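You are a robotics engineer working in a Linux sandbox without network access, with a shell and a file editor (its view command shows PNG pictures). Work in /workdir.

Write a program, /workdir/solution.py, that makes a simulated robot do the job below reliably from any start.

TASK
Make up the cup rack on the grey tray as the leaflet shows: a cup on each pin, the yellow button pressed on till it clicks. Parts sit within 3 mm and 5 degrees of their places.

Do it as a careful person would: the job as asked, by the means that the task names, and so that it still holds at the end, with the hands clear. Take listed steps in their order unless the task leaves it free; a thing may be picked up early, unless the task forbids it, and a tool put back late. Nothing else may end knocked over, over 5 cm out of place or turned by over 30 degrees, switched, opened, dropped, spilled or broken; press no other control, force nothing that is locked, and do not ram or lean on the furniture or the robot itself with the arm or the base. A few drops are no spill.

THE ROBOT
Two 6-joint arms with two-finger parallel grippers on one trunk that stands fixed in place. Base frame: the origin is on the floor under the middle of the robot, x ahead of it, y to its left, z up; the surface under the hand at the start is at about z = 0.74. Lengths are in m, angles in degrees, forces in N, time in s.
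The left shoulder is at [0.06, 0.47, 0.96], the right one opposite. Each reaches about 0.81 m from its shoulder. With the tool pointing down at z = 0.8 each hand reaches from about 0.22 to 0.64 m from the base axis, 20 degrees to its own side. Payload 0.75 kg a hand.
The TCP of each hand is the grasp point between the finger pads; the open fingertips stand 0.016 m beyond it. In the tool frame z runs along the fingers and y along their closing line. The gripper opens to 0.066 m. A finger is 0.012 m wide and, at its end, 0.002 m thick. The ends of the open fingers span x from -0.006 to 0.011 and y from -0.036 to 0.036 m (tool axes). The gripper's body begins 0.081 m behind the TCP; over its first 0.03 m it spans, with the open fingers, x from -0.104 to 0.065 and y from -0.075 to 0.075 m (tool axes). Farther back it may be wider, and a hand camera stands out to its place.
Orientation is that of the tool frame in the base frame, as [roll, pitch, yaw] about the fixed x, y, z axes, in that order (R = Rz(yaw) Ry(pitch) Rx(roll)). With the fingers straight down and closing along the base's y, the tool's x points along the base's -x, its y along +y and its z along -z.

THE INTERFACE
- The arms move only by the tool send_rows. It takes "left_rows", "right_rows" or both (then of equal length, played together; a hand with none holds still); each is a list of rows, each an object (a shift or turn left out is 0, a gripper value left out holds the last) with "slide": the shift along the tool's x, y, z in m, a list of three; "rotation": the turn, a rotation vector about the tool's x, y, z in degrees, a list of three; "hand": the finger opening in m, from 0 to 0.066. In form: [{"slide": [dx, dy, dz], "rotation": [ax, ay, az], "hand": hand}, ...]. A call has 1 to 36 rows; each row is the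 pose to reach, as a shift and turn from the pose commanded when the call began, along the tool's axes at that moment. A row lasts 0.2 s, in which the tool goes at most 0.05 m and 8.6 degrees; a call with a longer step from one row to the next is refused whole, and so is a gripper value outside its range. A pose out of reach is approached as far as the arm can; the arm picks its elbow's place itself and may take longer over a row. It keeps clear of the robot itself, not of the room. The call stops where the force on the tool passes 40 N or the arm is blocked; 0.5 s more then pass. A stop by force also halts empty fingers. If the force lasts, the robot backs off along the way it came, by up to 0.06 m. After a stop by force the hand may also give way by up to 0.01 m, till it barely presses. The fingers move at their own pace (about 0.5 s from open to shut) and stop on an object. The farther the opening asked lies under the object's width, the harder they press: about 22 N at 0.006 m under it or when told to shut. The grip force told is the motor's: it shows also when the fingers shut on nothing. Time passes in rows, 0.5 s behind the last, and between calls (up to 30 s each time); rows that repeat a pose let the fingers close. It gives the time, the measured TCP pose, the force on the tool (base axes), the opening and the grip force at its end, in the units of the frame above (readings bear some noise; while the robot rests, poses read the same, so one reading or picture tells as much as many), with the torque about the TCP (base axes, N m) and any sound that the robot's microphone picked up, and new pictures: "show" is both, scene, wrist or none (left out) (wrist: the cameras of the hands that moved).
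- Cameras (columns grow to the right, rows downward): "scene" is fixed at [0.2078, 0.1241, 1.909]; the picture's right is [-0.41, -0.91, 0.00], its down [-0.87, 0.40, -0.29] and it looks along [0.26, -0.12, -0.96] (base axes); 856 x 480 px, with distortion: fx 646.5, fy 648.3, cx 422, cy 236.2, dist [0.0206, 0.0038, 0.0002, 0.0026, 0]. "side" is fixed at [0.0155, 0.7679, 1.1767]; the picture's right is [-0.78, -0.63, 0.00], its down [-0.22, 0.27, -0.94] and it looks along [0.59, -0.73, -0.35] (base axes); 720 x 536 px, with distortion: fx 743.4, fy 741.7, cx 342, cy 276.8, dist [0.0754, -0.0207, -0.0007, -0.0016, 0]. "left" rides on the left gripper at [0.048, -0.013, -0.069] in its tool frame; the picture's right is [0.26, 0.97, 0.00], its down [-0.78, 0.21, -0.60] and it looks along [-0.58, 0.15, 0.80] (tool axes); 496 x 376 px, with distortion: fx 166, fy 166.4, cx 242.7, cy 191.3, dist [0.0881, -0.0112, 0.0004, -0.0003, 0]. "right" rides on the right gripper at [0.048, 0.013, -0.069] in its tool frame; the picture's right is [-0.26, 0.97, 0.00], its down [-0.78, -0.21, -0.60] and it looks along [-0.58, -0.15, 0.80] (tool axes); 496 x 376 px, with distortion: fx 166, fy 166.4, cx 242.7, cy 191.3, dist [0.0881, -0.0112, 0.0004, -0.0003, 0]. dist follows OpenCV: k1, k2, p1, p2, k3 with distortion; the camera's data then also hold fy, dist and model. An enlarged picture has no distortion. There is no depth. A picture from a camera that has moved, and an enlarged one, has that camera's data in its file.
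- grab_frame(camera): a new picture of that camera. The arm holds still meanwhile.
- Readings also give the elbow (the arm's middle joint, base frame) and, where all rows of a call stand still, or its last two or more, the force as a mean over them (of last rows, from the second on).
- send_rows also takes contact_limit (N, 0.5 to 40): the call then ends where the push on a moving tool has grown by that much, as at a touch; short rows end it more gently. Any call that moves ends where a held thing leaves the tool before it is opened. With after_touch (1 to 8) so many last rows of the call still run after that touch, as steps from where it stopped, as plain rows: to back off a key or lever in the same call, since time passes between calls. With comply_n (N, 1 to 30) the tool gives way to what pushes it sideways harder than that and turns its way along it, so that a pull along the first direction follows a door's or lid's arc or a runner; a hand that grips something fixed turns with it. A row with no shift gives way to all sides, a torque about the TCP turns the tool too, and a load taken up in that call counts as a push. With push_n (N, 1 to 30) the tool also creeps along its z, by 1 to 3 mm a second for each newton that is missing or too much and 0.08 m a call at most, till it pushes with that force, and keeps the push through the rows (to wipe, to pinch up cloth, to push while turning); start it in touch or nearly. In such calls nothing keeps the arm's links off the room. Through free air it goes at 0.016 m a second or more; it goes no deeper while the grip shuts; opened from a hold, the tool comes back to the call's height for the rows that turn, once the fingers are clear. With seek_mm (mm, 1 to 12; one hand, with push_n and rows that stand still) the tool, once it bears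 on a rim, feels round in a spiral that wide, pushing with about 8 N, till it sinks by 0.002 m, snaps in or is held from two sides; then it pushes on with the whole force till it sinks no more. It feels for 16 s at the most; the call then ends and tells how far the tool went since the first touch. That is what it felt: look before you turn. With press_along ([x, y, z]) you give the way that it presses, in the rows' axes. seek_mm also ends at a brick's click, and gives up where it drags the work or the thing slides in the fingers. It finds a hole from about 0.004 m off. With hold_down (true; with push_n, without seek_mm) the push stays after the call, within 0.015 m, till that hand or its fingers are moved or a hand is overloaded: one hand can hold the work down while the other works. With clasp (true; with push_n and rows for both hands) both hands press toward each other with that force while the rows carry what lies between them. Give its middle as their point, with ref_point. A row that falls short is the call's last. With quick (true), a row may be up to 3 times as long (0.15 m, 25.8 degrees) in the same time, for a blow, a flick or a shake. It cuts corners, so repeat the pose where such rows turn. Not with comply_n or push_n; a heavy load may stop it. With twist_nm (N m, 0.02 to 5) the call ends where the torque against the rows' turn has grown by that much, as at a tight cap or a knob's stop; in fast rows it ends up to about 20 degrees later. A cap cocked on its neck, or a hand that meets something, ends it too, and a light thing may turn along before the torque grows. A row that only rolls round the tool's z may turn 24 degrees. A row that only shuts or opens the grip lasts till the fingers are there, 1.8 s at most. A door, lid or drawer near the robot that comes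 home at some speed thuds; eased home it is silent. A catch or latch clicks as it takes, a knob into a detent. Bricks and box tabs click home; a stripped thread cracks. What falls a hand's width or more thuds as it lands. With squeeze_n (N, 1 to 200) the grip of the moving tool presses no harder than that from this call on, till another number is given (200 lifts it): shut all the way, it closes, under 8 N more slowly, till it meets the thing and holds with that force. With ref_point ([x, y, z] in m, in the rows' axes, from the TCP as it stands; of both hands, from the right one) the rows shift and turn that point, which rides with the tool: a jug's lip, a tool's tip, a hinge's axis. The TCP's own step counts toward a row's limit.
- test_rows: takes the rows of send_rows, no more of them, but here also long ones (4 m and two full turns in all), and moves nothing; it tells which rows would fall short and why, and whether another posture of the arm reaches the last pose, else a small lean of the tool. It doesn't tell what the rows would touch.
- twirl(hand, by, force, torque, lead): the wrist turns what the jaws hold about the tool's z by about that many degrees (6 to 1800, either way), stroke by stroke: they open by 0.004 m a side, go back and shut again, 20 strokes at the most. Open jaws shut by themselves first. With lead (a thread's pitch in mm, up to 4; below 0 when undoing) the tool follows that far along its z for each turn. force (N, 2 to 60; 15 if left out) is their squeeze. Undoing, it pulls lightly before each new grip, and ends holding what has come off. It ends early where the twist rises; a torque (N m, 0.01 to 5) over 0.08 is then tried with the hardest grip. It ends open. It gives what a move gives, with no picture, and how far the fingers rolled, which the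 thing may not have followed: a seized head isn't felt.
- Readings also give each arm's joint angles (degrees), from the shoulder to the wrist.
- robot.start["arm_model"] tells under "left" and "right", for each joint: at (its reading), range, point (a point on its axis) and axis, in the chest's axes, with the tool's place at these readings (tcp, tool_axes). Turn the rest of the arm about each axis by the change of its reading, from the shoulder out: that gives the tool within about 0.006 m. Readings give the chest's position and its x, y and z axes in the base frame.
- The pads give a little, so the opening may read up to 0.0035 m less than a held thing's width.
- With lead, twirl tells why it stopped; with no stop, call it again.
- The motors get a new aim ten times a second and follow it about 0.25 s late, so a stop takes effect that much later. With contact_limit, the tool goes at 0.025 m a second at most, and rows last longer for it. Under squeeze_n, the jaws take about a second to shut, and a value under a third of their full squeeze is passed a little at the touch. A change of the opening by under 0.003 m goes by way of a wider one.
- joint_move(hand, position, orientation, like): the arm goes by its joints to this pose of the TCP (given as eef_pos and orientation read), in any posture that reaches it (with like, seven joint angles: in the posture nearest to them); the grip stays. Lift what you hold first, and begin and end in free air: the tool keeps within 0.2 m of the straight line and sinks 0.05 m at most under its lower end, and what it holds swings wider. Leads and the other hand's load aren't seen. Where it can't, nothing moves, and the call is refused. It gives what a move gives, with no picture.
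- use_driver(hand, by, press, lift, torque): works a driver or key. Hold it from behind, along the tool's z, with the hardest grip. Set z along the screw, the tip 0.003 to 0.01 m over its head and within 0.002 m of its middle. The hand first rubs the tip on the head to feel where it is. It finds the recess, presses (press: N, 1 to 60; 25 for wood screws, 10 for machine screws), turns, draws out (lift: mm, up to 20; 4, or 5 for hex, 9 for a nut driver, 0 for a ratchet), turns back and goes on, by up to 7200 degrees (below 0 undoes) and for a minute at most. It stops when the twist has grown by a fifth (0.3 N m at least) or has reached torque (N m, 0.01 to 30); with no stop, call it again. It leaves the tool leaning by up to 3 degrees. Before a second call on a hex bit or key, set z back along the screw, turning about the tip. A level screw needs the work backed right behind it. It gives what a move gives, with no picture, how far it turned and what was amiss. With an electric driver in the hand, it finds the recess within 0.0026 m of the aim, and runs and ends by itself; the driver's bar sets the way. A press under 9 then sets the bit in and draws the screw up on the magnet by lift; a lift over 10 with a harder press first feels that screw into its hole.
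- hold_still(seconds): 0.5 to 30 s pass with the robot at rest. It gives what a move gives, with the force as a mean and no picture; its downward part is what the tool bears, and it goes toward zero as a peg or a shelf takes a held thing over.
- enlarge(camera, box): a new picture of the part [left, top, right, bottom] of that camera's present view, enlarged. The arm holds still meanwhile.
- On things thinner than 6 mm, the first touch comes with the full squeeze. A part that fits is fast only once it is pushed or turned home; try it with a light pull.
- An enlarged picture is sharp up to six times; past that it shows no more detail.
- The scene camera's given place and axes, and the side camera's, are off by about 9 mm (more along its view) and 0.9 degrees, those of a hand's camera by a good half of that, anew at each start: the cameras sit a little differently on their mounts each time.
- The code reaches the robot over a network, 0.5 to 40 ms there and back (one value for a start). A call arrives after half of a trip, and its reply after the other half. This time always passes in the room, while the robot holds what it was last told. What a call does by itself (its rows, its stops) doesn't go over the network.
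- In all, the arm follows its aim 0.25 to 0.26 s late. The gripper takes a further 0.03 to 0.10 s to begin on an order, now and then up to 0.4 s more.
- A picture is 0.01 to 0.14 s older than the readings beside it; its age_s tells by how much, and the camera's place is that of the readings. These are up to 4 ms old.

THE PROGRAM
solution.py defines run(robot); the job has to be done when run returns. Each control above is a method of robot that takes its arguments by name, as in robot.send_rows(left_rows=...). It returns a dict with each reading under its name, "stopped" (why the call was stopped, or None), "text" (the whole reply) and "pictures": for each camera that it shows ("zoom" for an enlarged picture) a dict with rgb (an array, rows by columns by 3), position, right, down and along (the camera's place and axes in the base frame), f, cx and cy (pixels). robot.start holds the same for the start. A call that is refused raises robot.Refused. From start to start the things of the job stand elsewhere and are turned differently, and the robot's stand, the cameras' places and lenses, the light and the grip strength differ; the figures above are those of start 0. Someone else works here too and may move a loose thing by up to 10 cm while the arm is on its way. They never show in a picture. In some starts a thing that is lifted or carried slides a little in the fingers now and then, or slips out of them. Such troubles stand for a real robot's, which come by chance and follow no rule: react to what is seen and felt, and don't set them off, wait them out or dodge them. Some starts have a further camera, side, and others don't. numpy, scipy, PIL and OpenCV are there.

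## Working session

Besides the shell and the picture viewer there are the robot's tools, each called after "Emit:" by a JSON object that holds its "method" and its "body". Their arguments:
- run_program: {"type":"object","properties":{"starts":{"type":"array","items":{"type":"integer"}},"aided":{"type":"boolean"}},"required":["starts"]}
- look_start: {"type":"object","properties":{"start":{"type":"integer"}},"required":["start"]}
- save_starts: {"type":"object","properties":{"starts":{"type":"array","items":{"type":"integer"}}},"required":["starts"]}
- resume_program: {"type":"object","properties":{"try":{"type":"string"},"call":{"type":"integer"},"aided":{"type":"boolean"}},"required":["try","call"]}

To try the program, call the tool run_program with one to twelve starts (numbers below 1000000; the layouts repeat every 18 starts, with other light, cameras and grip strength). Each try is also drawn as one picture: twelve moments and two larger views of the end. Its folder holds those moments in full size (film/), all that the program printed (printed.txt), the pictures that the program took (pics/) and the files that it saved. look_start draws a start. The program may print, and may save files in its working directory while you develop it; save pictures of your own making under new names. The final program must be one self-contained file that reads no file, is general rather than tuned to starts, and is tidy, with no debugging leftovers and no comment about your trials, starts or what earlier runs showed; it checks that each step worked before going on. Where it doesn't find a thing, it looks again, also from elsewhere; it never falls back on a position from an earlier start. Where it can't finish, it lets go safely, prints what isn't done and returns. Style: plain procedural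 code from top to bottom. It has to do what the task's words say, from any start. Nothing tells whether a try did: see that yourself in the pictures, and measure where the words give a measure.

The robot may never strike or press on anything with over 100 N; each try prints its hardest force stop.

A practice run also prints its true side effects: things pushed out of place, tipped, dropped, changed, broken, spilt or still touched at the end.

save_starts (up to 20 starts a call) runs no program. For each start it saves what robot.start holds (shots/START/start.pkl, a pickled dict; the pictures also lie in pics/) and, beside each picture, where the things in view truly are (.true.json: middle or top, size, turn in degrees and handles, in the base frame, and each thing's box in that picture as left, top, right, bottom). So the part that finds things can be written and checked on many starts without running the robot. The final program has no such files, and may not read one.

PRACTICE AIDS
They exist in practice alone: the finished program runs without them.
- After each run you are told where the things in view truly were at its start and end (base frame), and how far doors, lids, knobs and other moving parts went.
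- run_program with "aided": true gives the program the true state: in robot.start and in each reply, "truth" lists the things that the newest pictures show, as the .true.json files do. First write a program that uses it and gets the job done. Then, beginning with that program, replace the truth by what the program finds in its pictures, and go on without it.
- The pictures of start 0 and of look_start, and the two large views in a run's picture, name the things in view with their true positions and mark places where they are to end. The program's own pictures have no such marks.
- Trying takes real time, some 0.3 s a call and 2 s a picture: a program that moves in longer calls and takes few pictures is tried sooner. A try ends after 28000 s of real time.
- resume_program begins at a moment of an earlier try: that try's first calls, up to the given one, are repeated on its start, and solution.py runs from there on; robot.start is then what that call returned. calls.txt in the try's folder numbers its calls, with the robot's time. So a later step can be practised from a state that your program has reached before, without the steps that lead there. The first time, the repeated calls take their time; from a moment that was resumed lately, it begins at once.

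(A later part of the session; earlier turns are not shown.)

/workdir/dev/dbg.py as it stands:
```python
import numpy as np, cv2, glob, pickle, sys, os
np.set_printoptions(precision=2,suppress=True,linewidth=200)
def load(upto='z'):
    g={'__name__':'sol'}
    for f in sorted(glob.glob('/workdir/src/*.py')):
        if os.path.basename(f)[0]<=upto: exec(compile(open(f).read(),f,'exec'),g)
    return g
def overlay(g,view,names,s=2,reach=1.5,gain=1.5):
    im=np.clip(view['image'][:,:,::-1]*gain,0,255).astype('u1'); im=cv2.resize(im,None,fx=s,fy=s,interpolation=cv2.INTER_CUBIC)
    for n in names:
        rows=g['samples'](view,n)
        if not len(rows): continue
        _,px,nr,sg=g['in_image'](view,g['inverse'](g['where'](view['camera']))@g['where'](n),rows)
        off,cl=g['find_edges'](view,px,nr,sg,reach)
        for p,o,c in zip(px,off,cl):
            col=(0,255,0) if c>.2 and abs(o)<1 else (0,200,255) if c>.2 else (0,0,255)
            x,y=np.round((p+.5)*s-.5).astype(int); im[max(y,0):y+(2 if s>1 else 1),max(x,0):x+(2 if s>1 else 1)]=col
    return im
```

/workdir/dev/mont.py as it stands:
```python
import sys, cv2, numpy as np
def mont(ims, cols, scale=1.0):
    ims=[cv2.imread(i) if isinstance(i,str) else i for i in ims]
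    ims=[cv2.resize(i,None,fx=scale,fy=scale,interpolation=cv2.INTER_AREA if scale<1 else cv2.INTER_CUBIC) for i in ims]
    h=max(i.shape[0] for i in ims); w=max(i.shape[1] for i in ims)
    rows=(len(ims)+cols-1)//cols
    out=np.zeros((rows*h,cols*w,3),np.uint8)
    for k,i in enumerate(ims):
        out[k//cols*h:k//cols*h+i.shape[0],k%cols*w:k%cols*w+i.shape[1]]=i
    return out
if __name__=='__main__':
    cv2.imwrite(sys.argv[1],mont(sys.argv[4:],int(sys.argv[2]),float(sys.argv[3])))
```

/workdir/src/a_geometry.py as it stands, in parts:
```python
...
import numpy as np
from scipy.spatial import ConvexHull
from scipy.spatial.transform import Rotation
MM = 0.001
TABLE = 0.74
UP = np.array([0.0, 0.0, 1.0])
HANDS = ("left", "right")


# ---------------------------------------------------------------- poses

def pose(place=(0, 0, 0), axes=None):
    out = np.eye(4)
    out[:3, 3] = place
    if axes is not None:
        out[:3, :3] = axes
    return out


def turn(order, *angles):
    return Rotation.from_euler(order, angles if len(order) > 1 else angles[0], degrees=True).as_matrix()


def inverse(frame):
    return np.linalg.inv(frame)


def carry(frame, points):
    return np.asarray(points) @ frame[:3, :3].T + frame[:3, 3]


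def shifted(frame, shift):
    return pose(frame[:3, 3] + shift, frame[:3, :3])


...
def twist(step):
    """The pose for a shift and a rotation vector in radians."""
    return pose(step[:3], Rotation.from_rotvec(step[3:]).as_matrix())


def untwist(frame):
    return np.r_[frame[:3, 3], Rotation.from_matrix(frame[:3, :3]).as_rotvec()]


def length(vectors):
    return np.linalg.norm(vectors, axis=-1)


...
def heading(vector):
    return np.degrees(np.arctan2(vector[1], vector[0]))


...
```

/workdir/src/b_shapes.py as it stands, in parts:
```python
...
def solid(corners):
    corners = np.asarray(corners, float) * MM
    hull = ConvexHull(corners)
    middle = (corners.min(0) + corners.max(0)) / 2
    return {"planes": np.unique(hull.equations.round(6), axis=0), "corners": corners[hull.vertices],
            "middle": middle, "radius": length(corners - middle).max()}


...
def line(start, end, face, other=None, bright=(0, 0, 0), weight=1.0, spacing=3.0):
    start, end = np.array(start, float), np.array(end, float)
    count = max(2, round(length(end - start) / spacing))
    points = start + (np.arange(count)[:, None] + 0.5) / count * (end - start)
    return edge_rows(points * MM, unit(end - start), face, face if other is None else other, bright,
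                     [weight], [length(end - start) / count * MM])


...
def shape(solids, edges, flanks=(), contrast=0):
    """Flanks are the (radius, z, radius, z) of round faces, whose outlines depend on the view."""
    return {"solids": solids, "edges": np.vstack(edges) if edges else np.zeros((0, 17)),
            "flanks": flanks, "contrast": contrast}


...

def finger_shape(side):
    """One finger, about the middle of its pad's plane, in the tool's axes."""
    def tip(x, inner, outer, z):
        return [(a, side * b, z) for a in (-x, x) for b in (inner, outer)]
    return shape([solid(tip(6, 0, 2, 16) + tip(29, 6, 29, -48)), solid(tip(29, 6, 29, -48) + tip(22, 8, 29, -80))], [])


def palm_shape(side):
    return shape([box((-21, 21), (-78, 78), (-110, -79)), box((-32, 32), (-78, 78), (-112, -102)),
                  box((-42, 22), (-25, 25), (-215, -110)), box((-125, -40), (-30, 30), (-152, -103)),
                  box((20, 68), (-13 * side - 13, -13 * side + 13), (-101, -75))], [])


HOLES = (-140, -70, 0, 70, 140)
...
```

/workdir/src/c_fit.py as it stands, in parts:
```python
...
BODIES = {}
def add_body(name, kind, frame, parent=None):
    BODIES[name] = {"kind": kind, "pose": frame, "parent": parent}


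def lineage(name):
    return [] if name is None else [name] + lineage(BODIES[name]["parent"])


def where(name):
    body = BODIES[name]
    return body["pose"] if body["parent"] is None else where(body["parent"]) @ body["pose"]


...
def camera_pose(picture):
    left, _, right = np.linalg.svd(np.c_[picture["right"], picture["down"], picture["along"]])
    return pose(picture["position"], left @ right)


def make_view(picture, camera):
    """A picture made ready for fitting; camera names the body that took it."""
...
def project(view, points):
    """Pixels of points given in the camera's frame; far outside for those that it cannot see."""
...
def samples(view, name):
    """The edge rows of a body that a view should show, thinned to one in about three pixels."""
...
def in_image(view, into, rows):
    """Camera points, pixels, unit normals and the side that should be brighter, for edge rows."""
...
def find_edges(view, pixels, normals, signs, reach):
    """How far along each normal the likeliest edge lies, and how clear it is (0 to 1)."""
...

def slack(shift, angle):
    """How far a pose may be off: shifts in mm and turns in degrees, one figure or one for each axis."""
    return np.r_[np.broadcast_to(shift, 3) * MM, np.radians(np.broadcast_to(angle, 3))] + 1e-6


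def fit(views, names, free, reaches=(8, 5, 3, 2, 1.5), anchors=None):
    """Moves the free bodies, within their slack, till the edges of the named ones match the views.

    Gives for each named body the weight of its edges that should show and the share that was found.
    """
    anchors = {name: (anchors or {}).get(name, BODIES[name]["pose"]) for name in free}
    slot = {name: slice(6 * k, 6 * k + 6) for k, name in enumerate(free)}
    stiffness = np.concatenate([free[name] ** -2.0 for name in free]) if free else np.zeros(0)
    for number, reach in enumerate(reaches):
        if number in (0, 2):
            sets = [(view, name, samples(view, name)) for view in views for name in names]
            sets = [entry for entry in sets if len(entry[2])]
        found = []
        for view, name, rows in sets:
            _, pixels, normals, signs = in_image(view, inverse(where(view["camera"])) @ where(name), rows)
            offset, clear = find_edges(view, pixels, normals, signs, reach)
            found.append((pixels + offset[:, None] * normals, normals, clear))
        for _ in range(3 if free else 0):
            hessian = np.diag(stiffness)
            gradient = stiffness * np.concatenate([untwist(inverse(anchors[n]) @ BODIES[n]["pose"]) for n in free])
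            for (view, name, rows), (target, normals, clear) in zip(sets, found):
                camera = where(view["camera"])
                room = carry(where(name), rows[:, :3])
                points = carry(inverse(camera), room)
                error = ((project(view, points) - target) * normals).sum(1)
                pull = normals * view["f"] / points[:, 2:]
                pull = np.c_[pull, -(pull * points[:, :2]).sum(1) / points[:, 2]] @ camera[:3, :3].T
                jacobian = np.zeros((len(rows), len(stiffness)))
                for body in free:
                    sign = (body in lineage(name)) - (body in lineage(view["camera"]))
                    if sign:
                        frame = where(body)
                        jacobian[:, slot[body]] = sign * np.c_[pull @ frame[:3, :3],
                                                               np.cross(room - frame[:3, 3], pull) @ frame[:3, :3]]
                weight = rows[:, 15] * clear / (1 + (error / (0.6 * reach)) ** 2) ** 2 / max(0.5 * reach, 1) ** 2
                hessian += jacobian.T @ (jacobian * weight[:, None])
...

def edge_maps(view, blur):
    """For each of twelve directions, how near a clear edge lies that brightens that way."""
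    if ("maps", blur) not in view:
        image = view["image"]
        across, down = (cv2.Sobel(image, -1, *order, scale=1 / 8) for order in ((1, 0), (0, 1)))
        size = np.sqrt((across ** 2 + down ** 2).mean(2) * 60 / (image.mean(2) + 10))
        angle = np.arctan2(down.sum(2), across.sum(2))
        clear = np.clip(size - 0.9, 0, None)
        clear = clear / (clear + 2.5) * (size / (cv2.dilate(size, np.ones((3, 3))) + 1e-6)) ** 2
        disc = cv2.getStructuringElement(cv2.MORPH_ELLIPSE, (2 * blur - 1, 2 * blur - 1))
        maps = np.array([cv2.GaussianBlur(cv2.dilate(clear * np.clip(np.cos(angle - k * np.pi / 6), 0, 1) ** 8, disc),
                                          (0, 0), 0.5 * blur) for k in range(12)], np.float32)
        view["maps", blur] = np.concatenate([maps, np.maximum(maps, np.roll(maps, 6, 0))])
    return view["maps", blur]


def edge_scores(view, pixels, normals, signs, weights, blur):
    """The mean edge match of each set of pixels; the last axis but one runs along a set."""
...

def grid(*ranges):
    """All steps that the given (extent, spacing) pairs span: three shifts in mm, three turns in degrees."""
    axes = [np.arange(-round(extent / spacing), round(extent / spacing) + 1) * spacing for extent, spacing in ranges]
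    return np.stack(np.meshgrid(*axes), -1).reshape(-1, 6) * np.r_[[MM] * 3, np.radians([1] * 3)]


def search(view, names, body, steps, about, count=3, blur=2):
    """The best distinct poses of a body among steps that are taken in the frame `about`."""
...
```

View /workdir/dev/a.png

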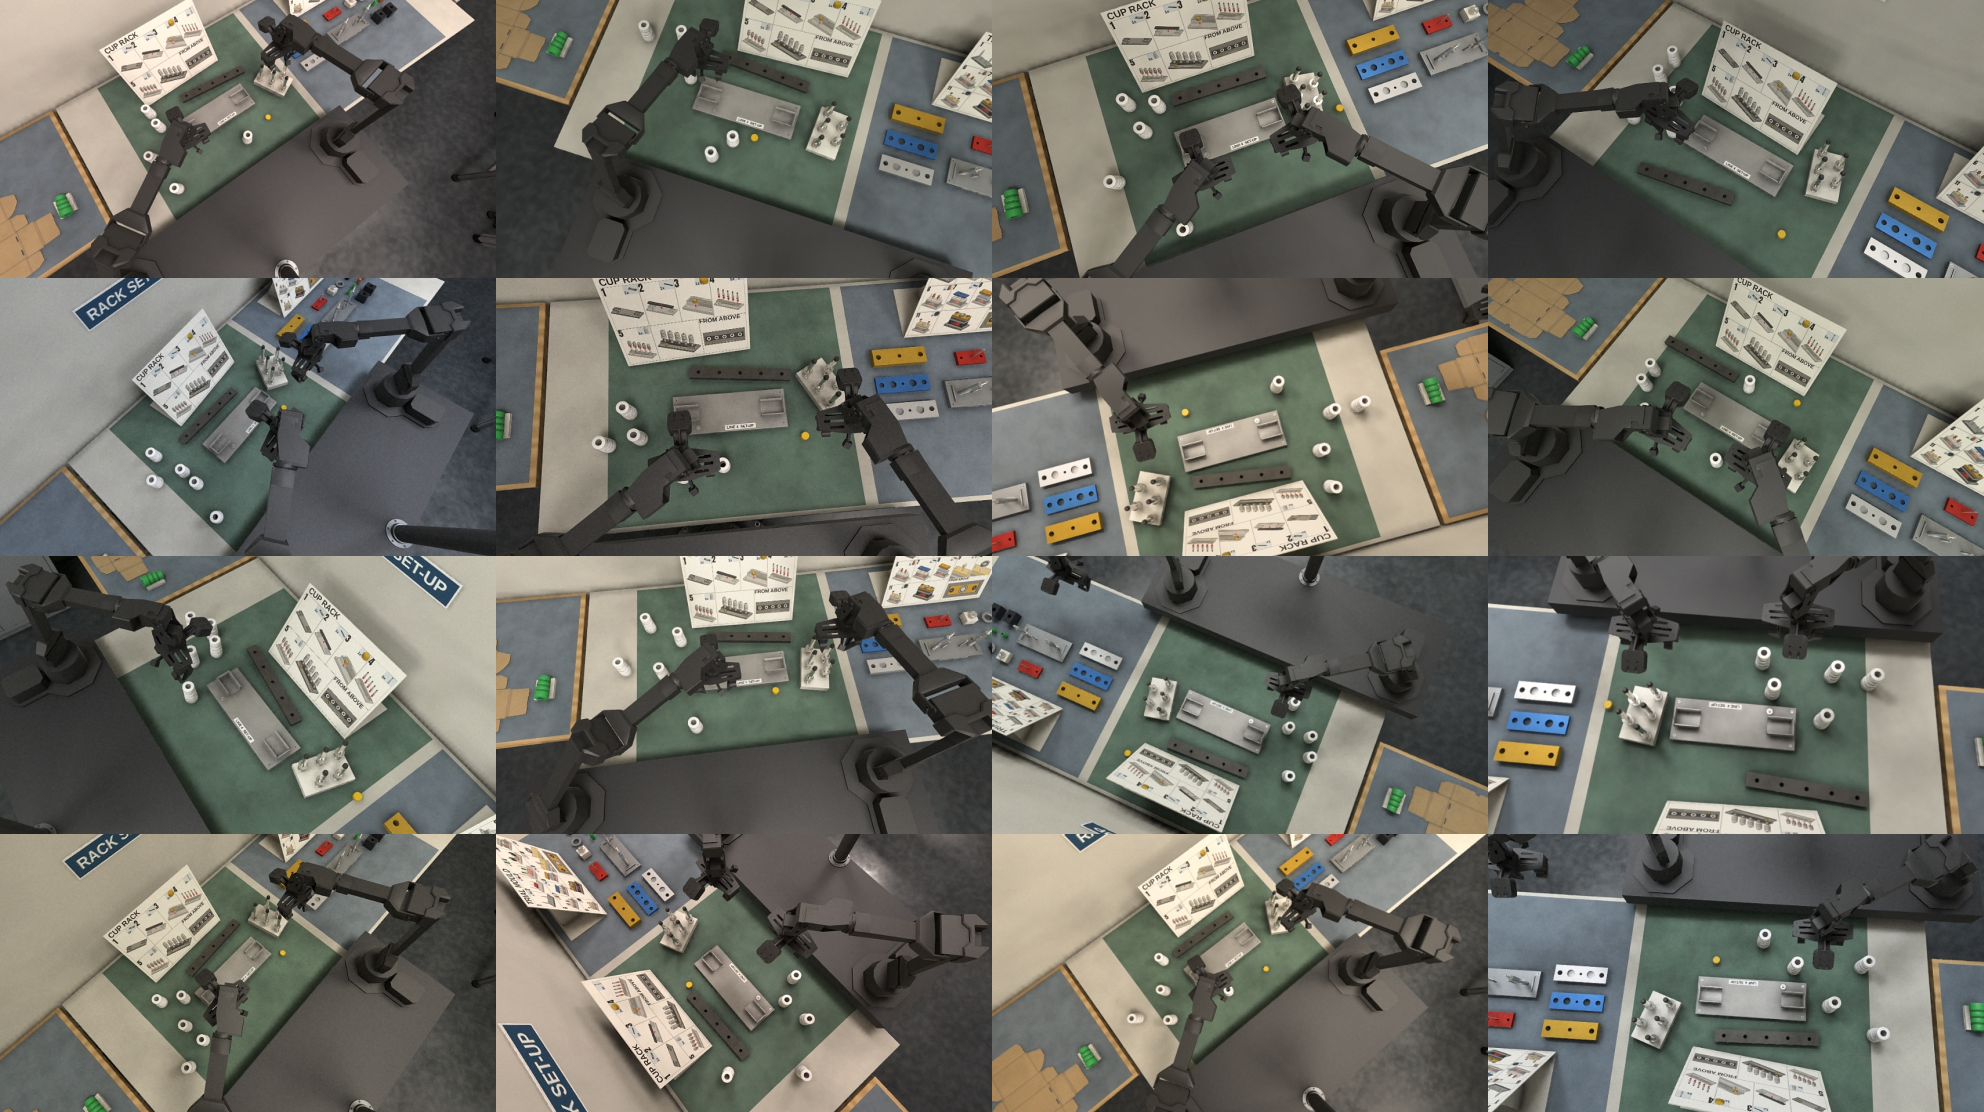

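```bash
cd /workdir; python3 - <<'E'
import re
s=open('src/b_shapes.py').read()
a=s.index('def finger_shape'); b=s.index('def palm_shape')
s=s[:a]+'''def finger_shape(side):
    """One finger in the tool's axes, with the plane of its pad at y = 0."""
    def section(back, front, inner, outer, z):
        return [(x, side * y, z) for x in (back, front) for y in (inner, outer)]
    knuckle = section(-24, 27, 5.5, 27, -48)
    edges = [line((8.2, side * 1.85, 16), (17.4, side * 17.4, -25), (1, 0, 0), bright=(0, side, 0), spacing=1),
             line((-1.4, 0, 16), (-14.5, side * 3.3, -25), (0, -side, 0), bright=(-1, 0, 0), spacing=1),
             line((-1.4, 0, 16), (8.2, 0, 16), (0, -side, 0), bright=UP, spacing=0.5)]
    return shape([solid(section(-1.4, 8.2, 0, 1.85, 16) + knuckle), solid(knuckle + section(-22, 22, 8, 29, -80))],
                 edges)


'''+s[b:]
open('src/b_shapes.py','w').write(s)

s=open('src/a_geometry.py').read()
s=s.replace('''def pose(place=(0, 0, 0), axes=None):
    out = np.eye(4)
    out[:3, 3] = place
    if axes is not None:
        out[:3, :3] = axes
    return out


def turn(order, *angles):
    return Rotation.from_euler(order, angles if len(order) > 1 else angles[0], degrees=True).as_matrix()
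''','''def pose(place=(0, 0, 0), axes=np.eye(3)):
    """A 4 x 4 pose, or a stack of them."""
    out = np.zeros(np.broadcast_shapes(np.shape(place)[:-1], np.shape(axes)[:-2]) + (4, 4))
    out[..., :3, :3], out[..., :3, 3], out[..., 3, 3] = axes, place, 1
    return out


def turn(order, *angles):
    angles = np.stack(np.broadcast_arrays(*angles), -1)
    turns = Rotation.from_euler(order, angles.reshape(-1, len(order)), degrees=True)
    return turns.as_matrix().reshape(angles.shape[:-1] + (3, 3))
''')
s=s.replace('''    return np.asarray(points) @ frame[:3, :3].T + frame[:3, 3]
''','''    """Points of a frame in the frame's parent; a stack of frames gives a stack of point sets."""
    place = frame[:3, 3] if frame.ndim == 2 else frame[..., None, :3, 3]
    return np.asarray(points) @ frame[..., :3, :3].swapaxes(-1, -2) + place
''')
s=s.replace("return pose(frame[:3, 3] + shift, frame[:3, :3])","return pose(frame[..., :3, 3] + shift, frame[..., :3, :3])")
s=s.replace("return pose(step[:3], Rotation.from_rotvec(step[3:]).as_matrix())","return pose(step[..., :3], Rotation.from_rotvec(step[..., 3:]).as_matrix())")
s=s.replace("return np.r_[frame[:3, 3], Rotation.from_matrix(frame[:3, :3]).as_rotvec()]","return np.concatenate([frame[..., :3, 3], Rotation.from_matrix(frame[..., :3, :3]).as_rotvec()], -1)")
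s=s.replace("from scipy.spatial import ConvexHull","from scipy.linalg import block_diag\nfrom scipy.spatial import ConvexHull")
s=s.replace('HANDS = ("left", "right")\n','HANDS = ("left", "right")\nRANDOM = np.random.default_rng(0)\n')
open('src/a_geometry.py','w').write(s)

s=open('src/c_fit.py').read()
a=s.index('def slack'); b=s.index('def edge_maps'); c=s.index('def grid')
s=s[:a]+'''def slack(shift, angle):
    """How far a pose may be off, as a covariance: mm and degrees, one figure or one for each axis."""
    return np.diag((np.r_[np.broadcast_to(shift, 3) * MM, np.radians(np.broadcast_to(angle, 3))] + 1e-6) ** 2)


def edge_terms(view, name, rows, target, normals, free):
    """The pixel errors of a body's edges and how they change with the poses of the free bodies."""
    camera = where(view["camera"])
    room = carry(where(name), rows[:, :3])
    points = carry(inverse(camera), room)
    pull = normals * view["f"] / points[:, 2:]
    pull = np.c_[pull, -(pull * points[:, :2]).sum(1) / points[:, 2]] @ camera[:3, :3].T
    jacobian = np.zeros((len(rows), 6 * len(free)))
    for k, body in enumerate(free):
        sign = (body in lineage(name)) - (body in lineage(view["camera"]))
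        if sign:
            frame = where(body)
            jacobian[:, 6 * k:6 * k + 6] = sign * np.c_[pull @ frame[:3, :3],
                                                        np.cross(room - frame[:3, 3], pull) @ frame[:3, :3]]
    return ((project(view, points) - target) * normals).sum(1), jacobian


def fit(views, names, free, reaches=(4, 3, 2, 1.5, 1.5), anchors=None):
    """Moves the free bodies, within their slack, till the edges of the named ones match the views.

    Gives for each named body the weight of its edges that should show and the share that was found,
    and the slack that remains for the first free body.
    """
    anchors = {name: (anchors or {}).get(name, BODIES[name]["pose"]) for name in free}
    hessian = stiffness = np.linalg.inv(block_diag(*free.values())) if free else np.eye(6)
    for number, reach in enumerate(reaches):
        if number % 3 == 0:
            sets = [(view, name, samples(view, name)) for view in views for name in names]
            sets = [entry for entry in sets if len(entry[2])]
        found = []
        for view, name, rows in sets:
            _, pixels, normals, signs = in_image(view, inverse(where(view["camera"])) @ where(name), rows)
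            offset, clear = find_edges(view, pixels, normals, signs, reach)
            found.append((view, name, rows, pixels + offset[:, None] * normals, normals, clear))
        for _ in range(2 if free else 0):
            hessian = stiffness.copy()
            gradient = stiffness @ np.concatenate([untwist(inverse(anchors[n]) @ BODIES[n]["pose"]) for n in free])
            for view, name, rows, target, normals, clear in found:
                error, jacobian = edge_terms(view, name, rows, target, normals, free)
                weight = 0.5 * rows[:, 15] * clear / (1 + (error / (0.6 * reach)) ** 2) ** 2 / max(0.5 * reach, 1)
                hessian += jacobian.T @ (jacobian * weight[:, None])
                gradient += jacobian.T @ (weight * error)
            for name, step in zip(free, np.linalg.solve(hessian, -gradient).reshape(-1, 6)):
                BODIES[name]["pose"] = BODIES[name]["pose"] @ twist(step)
    totals = {name: np.zeros(2) for name in names}
    for view, name, rows, target, normals, clear in found:
        error = edge_terms(view, name, rows, target, normals, {})[0]
        totals[name] += rows[:, 15].sum(), rows[:, 15] @ (np.minimum(2 * clear, 1) * np.exp(-(error / 1.3) ** 2))
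    matches = {name: (shown, matched / max(shown, 1e-6)) for name, (shown, matched) in totals.items()}
    return matches, np.linalg.inv(hessian)[:6, :6]


def overall(matches):
    shown, share = np.array(list(matches.values())).T
    return shown @ share / (shown.sum() + 3)


'''+s[b:c]+'''def search(view, names, body, spread, count, tries):
    """The likeliest distinct poses of a body that may be off by the given slack."""
    camera, frame = inverse(where(view["camera"])), where(body)
    sets = [(name, samples(view, name)) for name in names]
    seen = [in_image(view, camera @ where(name), rows) + (rows[:, 15],) for name, rows in sets if len(rows)]
    if not seen:
        return []
    columns = [np.concatenate(column) for column in zip(*seen)]
    points, first, normals, signs, weights = (column[::len(column) // 200 + 1] for column in columns)
    root = np.linalg.cholesky(spread).T

    def rate(steps, blur):
        moves = twist(steps @ root)
        moves = camera @ frame @ (inverse(moves) if body in lineage(view["camera"]) else moves) @ inverse(camera @ frame)
        pixels = project(view, carry(moves.astype(np.float32), points.astype(np.float32)))
        return edge_scores(view, pixels, normals, signs, weights, blur) - 0.002 * (steps ** 2).sum(1), pixels

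    shift = np.median(length(rate(RANDOM.normal(size=(30, 6)), 2)[1] - first))
    blur = 2 if shift < 7 else 4
    steps = RANDOM.normal(size=(tries, 6)) * RANDOM.choice((0.6, 1, 1.5), (tries, 1))
    scores, pixels = map(np.concatenate, zip(*[rate(part, blur) for part in np.array_split(steps, tries // 1000 + 1)]))
    seeds = []
    for _ in range(3 * count):
        top = scores.argmax()
        step = steps[top]
        scores[length(pixels[:, ::8] - pixels[top, ::8]).mean(1) < 1.5 * blur] = -1
        for size, sharp in ((0.4, blur), (0.2, 2), (0.1, 2)):
            near = step + np.vstack([np.zeros(6), size * RANDOM.normal(size=(120, 6))])
            rating, spots = rate(near, sharp)
            step = near[rating.argmax()]
        seeds.append((rating.max(), step, spots[rating.argmax()]))
    best = []
    for _, step, spots in sorted(seeds, key=lambda seed: -seed[0]):
        if all(length(spots - other).mean() > 2 for _, other in best):
            best.append((BODIES[body]["pose"] @ twist(step @ root), spots))
    return [frame for frame, _ in best[:count]]


def locate(views, names, free, enough=0.7, count=2, tries=2000):
    """Like fit, but where that matches poorly, the first free body is also sought farther off."""
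    anchors = {name: BODIES[name]["pose"] for name in free}
    body = next(iter(free))

    def attempt(seed):
        for name in free:
            BODIES[name]["pose"] = seed if name == body else anchors[name]
        matches, left = fit(views, names, free, anchors=anchors)
        step = untwist(inverse(anchors[body]) @ BODIES[body]["pose"])
        rating = overall(matches) - 0.002 * step @ np.linalg.solve(free[body], step)
        poses = {name: BODIES[name]["pose"] for name in free}
        for name in free:
            BODIES[name]["pose"] = anchors[name]
        return rating, matches, left, poses

    results = [attempt(anchors[body])]
    if results[0][0] < enough:
        results += [attempt(seed) for seed in search(views[0], names, body, free[body], count, tries)]
    _, matches, left, poses = max(results, key=lambda result: result[0])
    for name in free:
        BODIES[name]["pose"] = poses[name]
    return matches, left


'''
open('src/c_fit.py','w').write(s)
E
cat > src/d_arms.py <<'E'
# ---------------------------------------------------------------- the arms
# A hand is not quite where it is read. For each arm a Kalman filter learns, from the hand's own
# pictures, 24 numbers: the room's shift, six joint offsets, the hand's shift, and a local rest.
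# The joints also trail their aims, by a learnt amount that depends on the way that they last moved.

SHOULDER = {"left": np.array([0.06, 0.47, 0.96]), "right": np.array([0.06, -0.47, 0.96])}
UPPER_ARM, FOREARM, HAND_LENGTH, CRANK = 0.30594, 0.3, 0.1997, 11.31
LOWEST = np.array([-150, -75, 23, -150, 12, -165])
HIGHEST = np.array([150, 67.5, 165, 150, 121, 165])
PLAY = np.array([0.22, 0.75, 0.33, 0.15, 0.22, 0.3])
MIDDLE = pose((0.5, 0, TABLE))
LOCAL = slack(1.5, 0.35)
OPEN = 0.066
READING = {}
ARMS = {}


def arm_chain(hand, joints):
    """The elbow, the wrist and the tool's pose for joint angles."""
    swing, lift, bend, *wrist_angles = np.moveaxis(joints, -1, 0)
    elbow = SHOULDER[hand] + UPPER_ARM * turn("ZY", swing, lift + CRANK)[..., 2]
    forearm = turn("ZY", swing, lift + bend)
    wrist = elbow + FOREARM * forearm[..., 2]
    axes = forearm @ turn("ZYZ", *wrist_angles)
    return elbow, wrist, pose(wrist + HAND_LENGTH * axes[..., 2], axes)


def arm_joints(hand, frame):
    """The joint angles for a tool's pose; beyond reach the elbow comes out straight."""
    wrist = frame[..., :3, 3] - HAND_LENGTH * frame[..., :3, 2] - SHOULDER[hand]
    swing = np.degrees(np.arctan2(wrist[..., 1], wrist[..., 0]))
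    bend = np.arccos(np.clip((length(wrist) ** 2 - UPPER_ARM ** 2 - FOREARM ** 2) / (2 * UPPER_ARM * FOREARM), -1, 1))
    upper = np.degrees(np.arctan2(length(wrist[..., :2]), wrist[..., 2])
                       - np.arctan2(FOREARM * np.sin(bend), UPPER_ARM + FOREARM * np.cos(bend)))
    rest = turn("ZY", swing, upper + np.degrees(bend)).swapaxes(-1, -2) @ frame[..., :3, :3]
    wrist_angles = np.degrees([np.arctan2(rest[..., 1, 2], rest[..., 0, 2]), np.arccos(np.clip(rest[..., 2, 2], -1, 1)),
                               np.arctan2(rest[..., 2, 1], -rest[..., 2, 0])])
    return np.stack([swing, upper - CRANK, np.degrees(bend) + CRANK, *wrist_angles], -1)


def error_parts(errors):
    return (MIDDLE @ twist(errors[..., :6]) @ inverse(MIDDLE), errors[..., 6:12],
            twist(errors[..., 12:18] + errors[..., 18:]))


def true_pose(hand, joints, errors=None):
    room, offsets, mount = error_parts(ARMS[hand]["errors"] if errors is None else errors)
    return room @ arm_chain(hand, joints + offsets)[2] @ mount


def joints_for(hand, frame):
    """What the joints have to read for the hand to be truly at a pose."""
    room, offsets, mount = error_parts(ARMS[hand]["errors"])
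    return arm_joints(hand, inverse(room) @ frame @ inverse(mount)) - offsets


def leeway(hand, joints):
    """How many degrees the joints are from the nearest limit, or from a stretched elbow."""
    room = np.minimum(joints - LOWEST, HIGHEST - joints).min(-1)
    return np.minimum(room, joints[..., 2] + ARMS[hand]["errors"][8] - LOWEST[2])


def sensitivity(hand, joints):
    """How the hand's pose changes with each of the 24 errors."""
    moved = true_pose(hand, joints, ARMS[hand]["errors"] + 1e-4 * np.eye(24))
    return untwist(inverse(true_pose(hand, joints)) @ moved).T / 1e-4


def hand_slack(hand):
    rates = sensitivity(hand, ARMS[hand]["joints"])
    return rates @ ARMS[hand]["doubt"] @ rates.T


def learn(hand, seen, left):
    """Takes in that the hand was seen at a pose, with that slack left."""
    arm = ARMS[hand]
    before = hand_slack(hand)
    gain = arm["doubt"] @ sensitivity(hand, arm["joints"]).T @ np.linalg.inv(before)
    for _ in range(3):
        arm["errors"] = arm["errors"] + gain @ untwist(inverse(true_pose(hand, arm["joints"])) @ seen)
    arm["doubt"] = arm["doubt"] - gain @ (before - left) @ gain.T
    BODIES[hand]["pose"] = true_pose(hand, arm["joints"])


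def loosen(hand, share):
    """Forgets a share of the local error, as the arm moves on or its load changes."""
    arm = ARMS[hand]
    keep = np.r_[np.ones(18), np.full(6, 1 - share)]
    arm["errors"] = arm["errors"] * keep
    arm["doubt"] = arm["doubt"] * np.outer(keep, keep) + block_diag(np.zeros((18, 18)), (1 - (1 - share) ** 2) * LOCAL)


def read_pose(hand):
    return pose(READING[hand + "_eef_pos"], turn("xyz", *READING[hand + "_orientation"]))


def take(reply):
    """Notes the readings of a reply."""
    READING.update(reply)
    for hand, arm in ARMS.items():
        joints = arm_joints(hand, read_pose(hand))
        loosen(hand, 1 - np.exp(-np.abs(joints - arm["joints"]).max() / 25))
        arm["joints"] = joints
        BODIES[hand]["pose"] = true_pose(hand, joints)
        for finger, side in (("+", 1), ("-", -1)):
            BODIES[hand + finger]["pose"] = pose((0, side * READING[hand + "_grip_width"] / 2, 0))
    return reply


def set_up_arms(robot):
    READING.update(robot.start)
    for hand in HANDS:
        frame = read_pose(hand)
        ARMS[hand] = {"joints": arm_joints(hand, frame), "aim": frame, "errors": np.zeros(24), "holds": None,
                      "lag": np.array([0, 0.55, 0, 0, 0.22, 0]), "way": np.zeros(6),
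                      "doubt": block_diag(slack((12, 12, 3), (0.3, 0.3, 0.8)), np.diag([1, 4, 6, 9, 9, 9]),
                                          slack(1.5, 0.6), LOCAL)}
        add_body(hand, hand, frame)
        add_body(hand + " camera", None, inverse(frame) @ camera_pose(robot.start["pictures"][hand]), hand)
        for finger in "+-":
            add_body(hand + finger, "finger" + finger, pose(), hand)
        rates = sensitivity(hand, np.array([0, 30, 70, 0, 60, 0]))[:3] * (np.arange(24) // 6 == 1)
        doubt = ARMS[hand]["doubt"]
        doubt -= doubt @ rates.T @ np.linalg.solve(rates @ doubt @ rates.T + (9 * MM) ** 2 * np.eye(3), rates @ doubt)
    take(robot.start)


def send(robot, hand, aims, width=None, **options):
    """Plays the aims as rows; tells whether they all ran."""
    arm = ARMS[hand]
    for first in range(0, len(aims), 36):
        part = aims[first:first + 36]
        rows = [{"slide": step[:3].tolist(), "rotation": np.degrees(step[3:]).tolist()}
                for step in untwist(inverse(arm["aim"]) @ part)]
        if width is not None:
            rows = [dict(row, hand=float(np.clip(width, 0, OPEN))) for row in rows]
        reply = take(robot.send_rows(**{hand + "_rows": rows}, **options))
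        arm["aim"] = part[-1]
        if reply["stopped"]:
            arm["aim"] = arm_chain(hand, arm["joints"] - arm["lag"])[2]
            arm["way"] = np.zeros(6)
            return False
    return True


def follow(robot, hand, path, pace=0.04, width=None, free=True, **options):
    """Goes through a list of joint angles; `free` says that the hand ends in free air."""
    arm = ARMS[hand]
    here, way, aims = arm["joints"], arm["way"], [arm["aim"]]
    aimed = arm_joints(hand, arm["aim"])
    for joints in path:
        way = np.where(np.abs(joints - here) > 0.04, np.sign(joints - here), way)
        goal = joints - arm["lag"] + way * PLAY
        steps = np.linspace(aimed, goal, 21)
        ends = arm_chain(hand, steps)[2]
        sizes = untwist(inverse(ends[:-1]) @ ends[1:])
        count = int(20 * max(length(sizes[:, :3]).max() / pace, length(sizes[:, 3:]).max() / min(0.13, 4 * pace))) + 1
        aims += list(arm_chain(hand, np.linspace(aimed, goal, count + 1)[1:])[2])
        here, aimed = joints, goal
    before = arm["joints"]
    ran = send(robot, hand, np.array(aims[1:] + aims[-1:]), width, **options)
    if ran:
        arm["way"] = way
    if ran and free:
        moved = np.abs(arm["joints"] - before) > 0.3
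        arm["lag"] = arm["lag"] + np.where(moved, 0.7, 0.5) * (arm["joints"] - here)
    return ran


def straight(hand, start, goal, spacing=0.012):
    """Joint angles along the straight line between two poses of the hand."""
    step = untwist(inverse(start) @ goal)
    count = int(max(length(step[:3]) / spacing, length(step[3:]) / 0.07)) + 1
    return joints_for(hand, start @ twist(np.linspace(0, 1, count + 1)[1:, None] * step))


def glide(robot, hand, goal, pace=0.015, **options):
    return follow(robot, hand, straight(hand, where(hand), goal, 0.8 * pace), pace, **options)


def set_grip(robot, hand, width, **options):
    send(robot, hand, np.array([ARMS[hand]["aim"]] * 2), width, **options)
    return READING[hand + "_grip_width"]


def tool_axes(azimuth, lean, roll=0):
    """The fingers point down, leaning toward the azimuth, with the camera underneath."""
    return turn("ZXY", azimuth, roll, 180 - np.asarray(lean))


def bearing(hand, place):
    return heading(np.asarray(place) - SHOULDER[hand])


E
cat > src/e_look.py <<'E'
# ---------------------------------------------------------------- looking with a hand's camera

def zoomed(robot, camera, view, points, least=2.0, most=3.0):
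    """An enlarged view of the part of a view in which the given points of the room lie."""
    pixels = project(view, carry(inverse(where(view["camera"])), points))
    pixels = np.clip(pixels, 0, view["size"])
    half = view["size"] / np.clip((view["size"] / (np.ptp(pixels, axis=0) + 16)).min(), least, most) / 2
    middle = np.clip((pixels.min(0) + pixels.max(0)) / 2, half, view["size"] - half)
    corners = [int(round(value)) for value in (*(middle - half), *(middle + half))]
    return make_view(take(robot.enlarge(camera=camera, box=corners))["pictures"]["zoom"], view["camera"])


def hand_views(robot, hand, points=None):
    views = [make_view(take(robot.grab_frame(camera=hand))["pictures"][hand], hand + " camera")]
    if points is not None:
        views.append(zoomed(robot, hand, views[0], points))
    return views


def fit_camera_to_fingers(view, hand):
    """Finds how the camera sits on the hand from the outline of the open fingers."""
    fingers = [hand + "+", hand + "-"]
    return overall(locate([view], fingers, {hand + " camera": slack(4, 0.4)}, 0.9, 3, 4000)[0])


def standing():
    """The things that are not part of the robot and not in a hand."""
    return [name for name in BODIES if BODIES[name]["kind"] in THINGS and lineage(name)[-1] not in HANDS]


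def sight(hand, views, loose=None, **effort):
    """Finds the hand's true pose among the things around it; `loose` ones may be farther off."""
    names = [name for name in standing() if len(samples(views[0], name)) > 8]
    if not names:
        return {}
    before = {name: BODIES[name]["pose"] for name in names + [hand]}
    free = {hand: hand_slack(hand) + slack(0.3, 0.08)}
    for name in names:
        if name != "tray":
            give = 0.3 if BODIES[name]["parent"] else 1.2
            free[name] = slack((give, give, 0), (0, 0, 0.3 * give))
    free.update({name: spread for name, spread in (loose or {}).items() if name in names})
    matches, left = locate(views, names, free, **effort)
    if overall(matches) < 0.4:
        for name in before:
            BODIES[name]["pose"] = before[name]
        return {}
    learn(hand, where(hand), left + slack(0.2, 0.05))
    return matches


THINGS = ("tray", "bar", "block", "pin", "cup", "button")


E
cat > dev/build.py <<'E'
import sys,glob,os
# usage: build.py [upto] [extra files...]
upto=sys.argv[1] if len(sys.argv)>1 else 'z'
s=''.join(open(f).read() for f in sorted(glob.glob('/workdir/src/*.py')) if os.path.basename(f)[0]<=upto)
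for f in sys.argv[2:]: s+='\n'+open(f).read()
open('/workdir/solution.py','w').write(s.rstrip()+'\n'); compile(s,'solution.py','exec'); print(len(s.splitlines()),'lines')
E
cat > dev/t5.py <<'E'
from dbg import *
from mont import mont
import json,time,types
g=load('e'); globals().update({k:v for k,v in g.items() if k!='__name__'})
def truth(s):
    k=0
    for t in json.load(open(f'/workdir/shots/{s}/pics/000_scene.true.json'))['things']:
        kind={'rack bar':'bar','mandrel pin':'pin','trimmed cup':'cup','lot button':'button','grey set-up tray':'tray'}.get(t['name'])
        if kind:
            k+=1; add_body(kind+(str(k) if kind in('pin','cup') else ''),kind,pose([*t['centre'][:2],t['foot_top_z'][0]],turn('z',t['yaw']+90)))
if __name__=='__main__':
  E=[];ims=[]
  for s in range(18):
    BODIES.clear(); ARMS.clear(); st=pickle.load(open(f'../shots/{s}/start.pkl','rb')); set_up_arms(types.SimpleNamespace(start=st))
    for h in HANDS:
        N=BODIES[h+' camera']['pose']; t=time.time(); v=make_view(st['pictures'][h],h+' camera'); q=fit_camera_to_fingers(v,h); E.append(np.r_[q,(BODIES[h+' camera']['pose']-N)[:3,3]*1e3,time.time()-t])
    truth(s); BODIES['tray']['pose'] if 'tray' in BODIES else 0
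    for h in ['left']:
        T=where(h); v=make_view(st['pictures'][h],h+' camera'); t=time.time(); m=sight(h,[v],enough=.9,count=4,tries=12000)
        print(s,h,'%.2f %.1fs'%(overall(m) if m else 0,time.time()-t),(where(h)-T)[:3,3]*1e3,np.degrees(untwist(inverse(T)@where(h))[3:]),np.sqrt(np.diag(hand_slack(h)))*np.r_[[1e3]*3,[57]*3])
        if s in(0,1,2,3,4,17): ims.append(overlay(g,v,standing()+[h+'+',h+'-'],1.3))
  E=np.array(E); print(E.mean(0),E.std(0),np.sort(E[:,0])[:5]); cv2.imwrite('a.png',mont(ims,3))
E
cd dev; python3 t5.py
```

```text
0 left 0.85 0.7s [ 6.41  7.8  -0.01] [-3.81  1.16  0.17] [1.71 2.38 1.7  0.32 0.38 0.21]
1 left 0.87 0.6s [-0.1  -4.67  1.95] [0.83 0.25 4.58] [0.96 1.46 1.04 0.35 0.22 0.17]
2 left 0.89 0.6s [-1.25  0.13  1.49] [ 3.24  1.63 -3.4 ] [1.35 1.18 0.84 0.22 0.33 0.12]
3 left 0.77 0.7s [-1.85 -6.7   2.43] [ 1.72  0.46 -1.24] [0.96 1.5  1.09 0.31 0.21 0.17]
4 left 0.84 0.7s [1.35 2.04 1.21] [-0.71  1.02  1.14] [1.77 1.71 0.87 0.25 0.36 0.15]
5 left 0.80 0.6s [ -4.41 -13.22   2.12] [ 2.44  0.16 -1.55] [2.22 4.07 2.51 0.49 0.36 0.3 ]
6 left 0.84 0.6s [-0.48 -4.58  2.49] [-0.47 -1.59 -2.62] [1.33 1.72 1.6  0.38 0.32 0.25]
7 left 0.73 0.3s [-6.84 14.05 -2.6 ] [-3.03  0.68  1.31] [8.2  7.24 7.65 1.04 0.94 1.39]
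8 left 0.87 0.7s [6.26 0.42 0.13] [-3.58 -3.65 -2.85] [1.58 2.12 1.42 0.3  0.29 0.2 ]
9 left 0.82 0.7s [-5.44 -8.55  3.41] [4.69 2.59 1.36] [1.89 3.09 2.39 0.4  0.44 0.27]
10 left 0.76 0.6s [0.93 0.08 0.93] [-0.3   1.87 -2.61] [0.97 1.38 1.06 0.3  0.24 0.18]
11 left 0.88 0.6s [ 2.61 -2.25  0.79] [-0.97 -1.34 -3.65] [1.56 2.01 1.5  0.35 0.35 0.16]
12 left 0.83 0.7s [5.15 3.24 1.49] [-3.11 -1.26  2.61] [1.22 1.59 1.11 0.29 0.24 0.16]
13 left 0.83 0.7s [ 6.32  2.24 -0.5 ] [-4.39 -1.8   0.55] [1.57 2.3  1.22 0.36 0.35 0.19]
14 left 0.81 0.7s [-4.2  -6.83  2.54] [ 3.56 -0.54 -0.58] [1.62 2.31 1.42 0.27 0.31 0.17]
15 left 0.80 0.7s [ 1.04 -3.19  1.56] [ 0.57 -1.31  5.75] [1.17 1.52 1.08 0.26 0.28 0.16]
16 left 0.84 0.7s [3.13 0.5  5.6 ] [-3.18 -0.92  1.37] [1.28 1.63 1.08 0.3  0.32 0.18]
17 left 0.82 0.6s [ -5.29 -11.13   7.03] [ 2.39 -1.52 -1.37] [1.71 2.33 2.19 0.37 0.32 0.22]
[ 0.89 -1.19 -0.86  2.29  0.13] [0.12 3.99 2.87 3.89 0.07] [0.28 0.67 0.74 0.76 0.81]
```

View /workdir/dev/a.png

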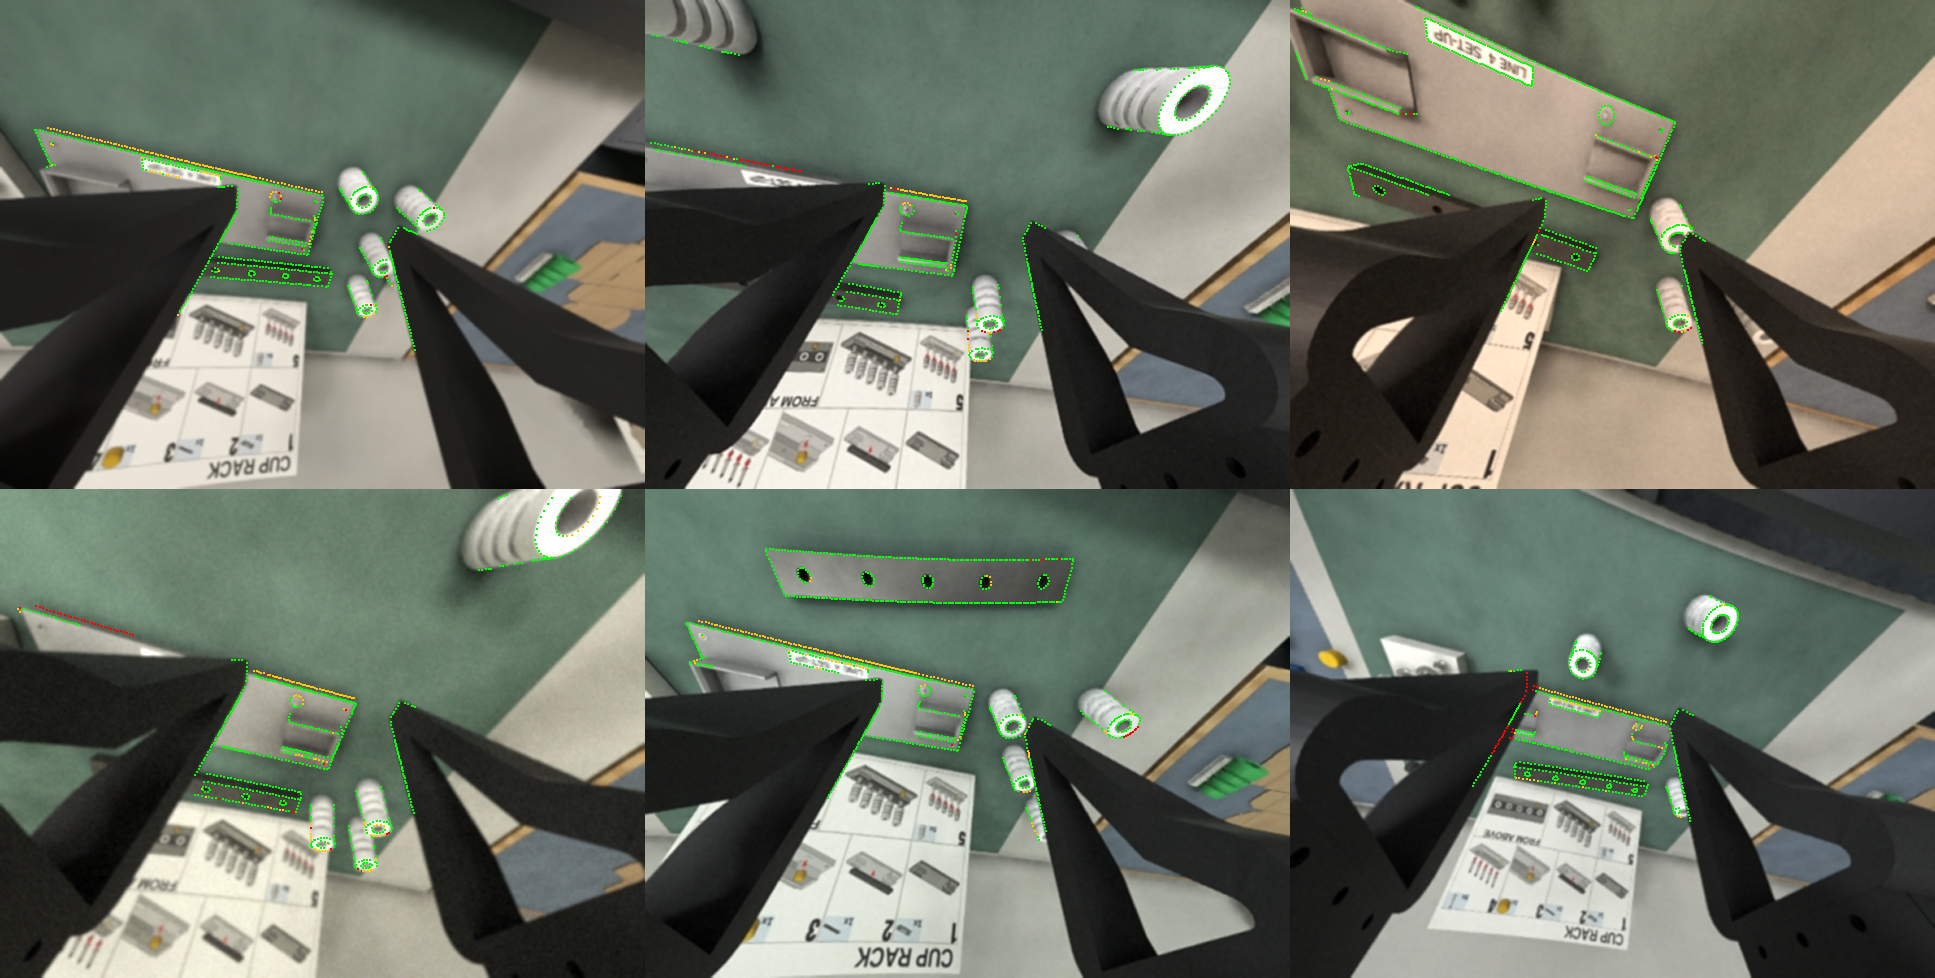

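```bash
cd /workdir; python3 - <<'E'
s=open('src/b_shapes.py').read()
s=s.replace("knuckle = section(-24, 27, 5.5, 27, -48)","knuckle = section(-21.8, 22.6, 5.2, 26.1, -48)")
s=s.replace('''    return {"solids": solids, "edges": np.vstack(edges) if edges else np.zeros((0, 17)),
            "flanks": flanks, "contrast": contrast}''','''    edges = np.vstack(list(edges) + [np.zeros((0, 17))])
    return {"solids": solids, "edges": edges[edges[:, 15] > 0], "flanks": flanks, "contrast": contrast}''')
open('src/b_shapes.py','w').write(s)
s=open('src/e_look.py').read()
s=s.replace("slack(4, 0.4)}, 0.9, 3, 4000)","slack(4.5, 0.4)}, 0.93, 4, 10000)")
open('src/e_look.py','w').write(s)
E
cd dev; python3 t5.py | tail -3
```

```text
16 left 0.84 0.7s [3.61 0.44 7.22] [-2.8  -0.86  0.62] [1.29 1.63 1.08 0.3  0.32 0.18]
17 left 0.82 0.6s [ -5.27 -11.17   7.72] [ 2.49 -1.24 -1.55] [1.7  2.33 2.19 0.37 0.32 0.22]
[ 0.92 -1.3  -0.79  2.87  0.29] [0.05 3.96 3.   4.01 0.12] [0.75 0.79 0.85 0.87 0.88]
```

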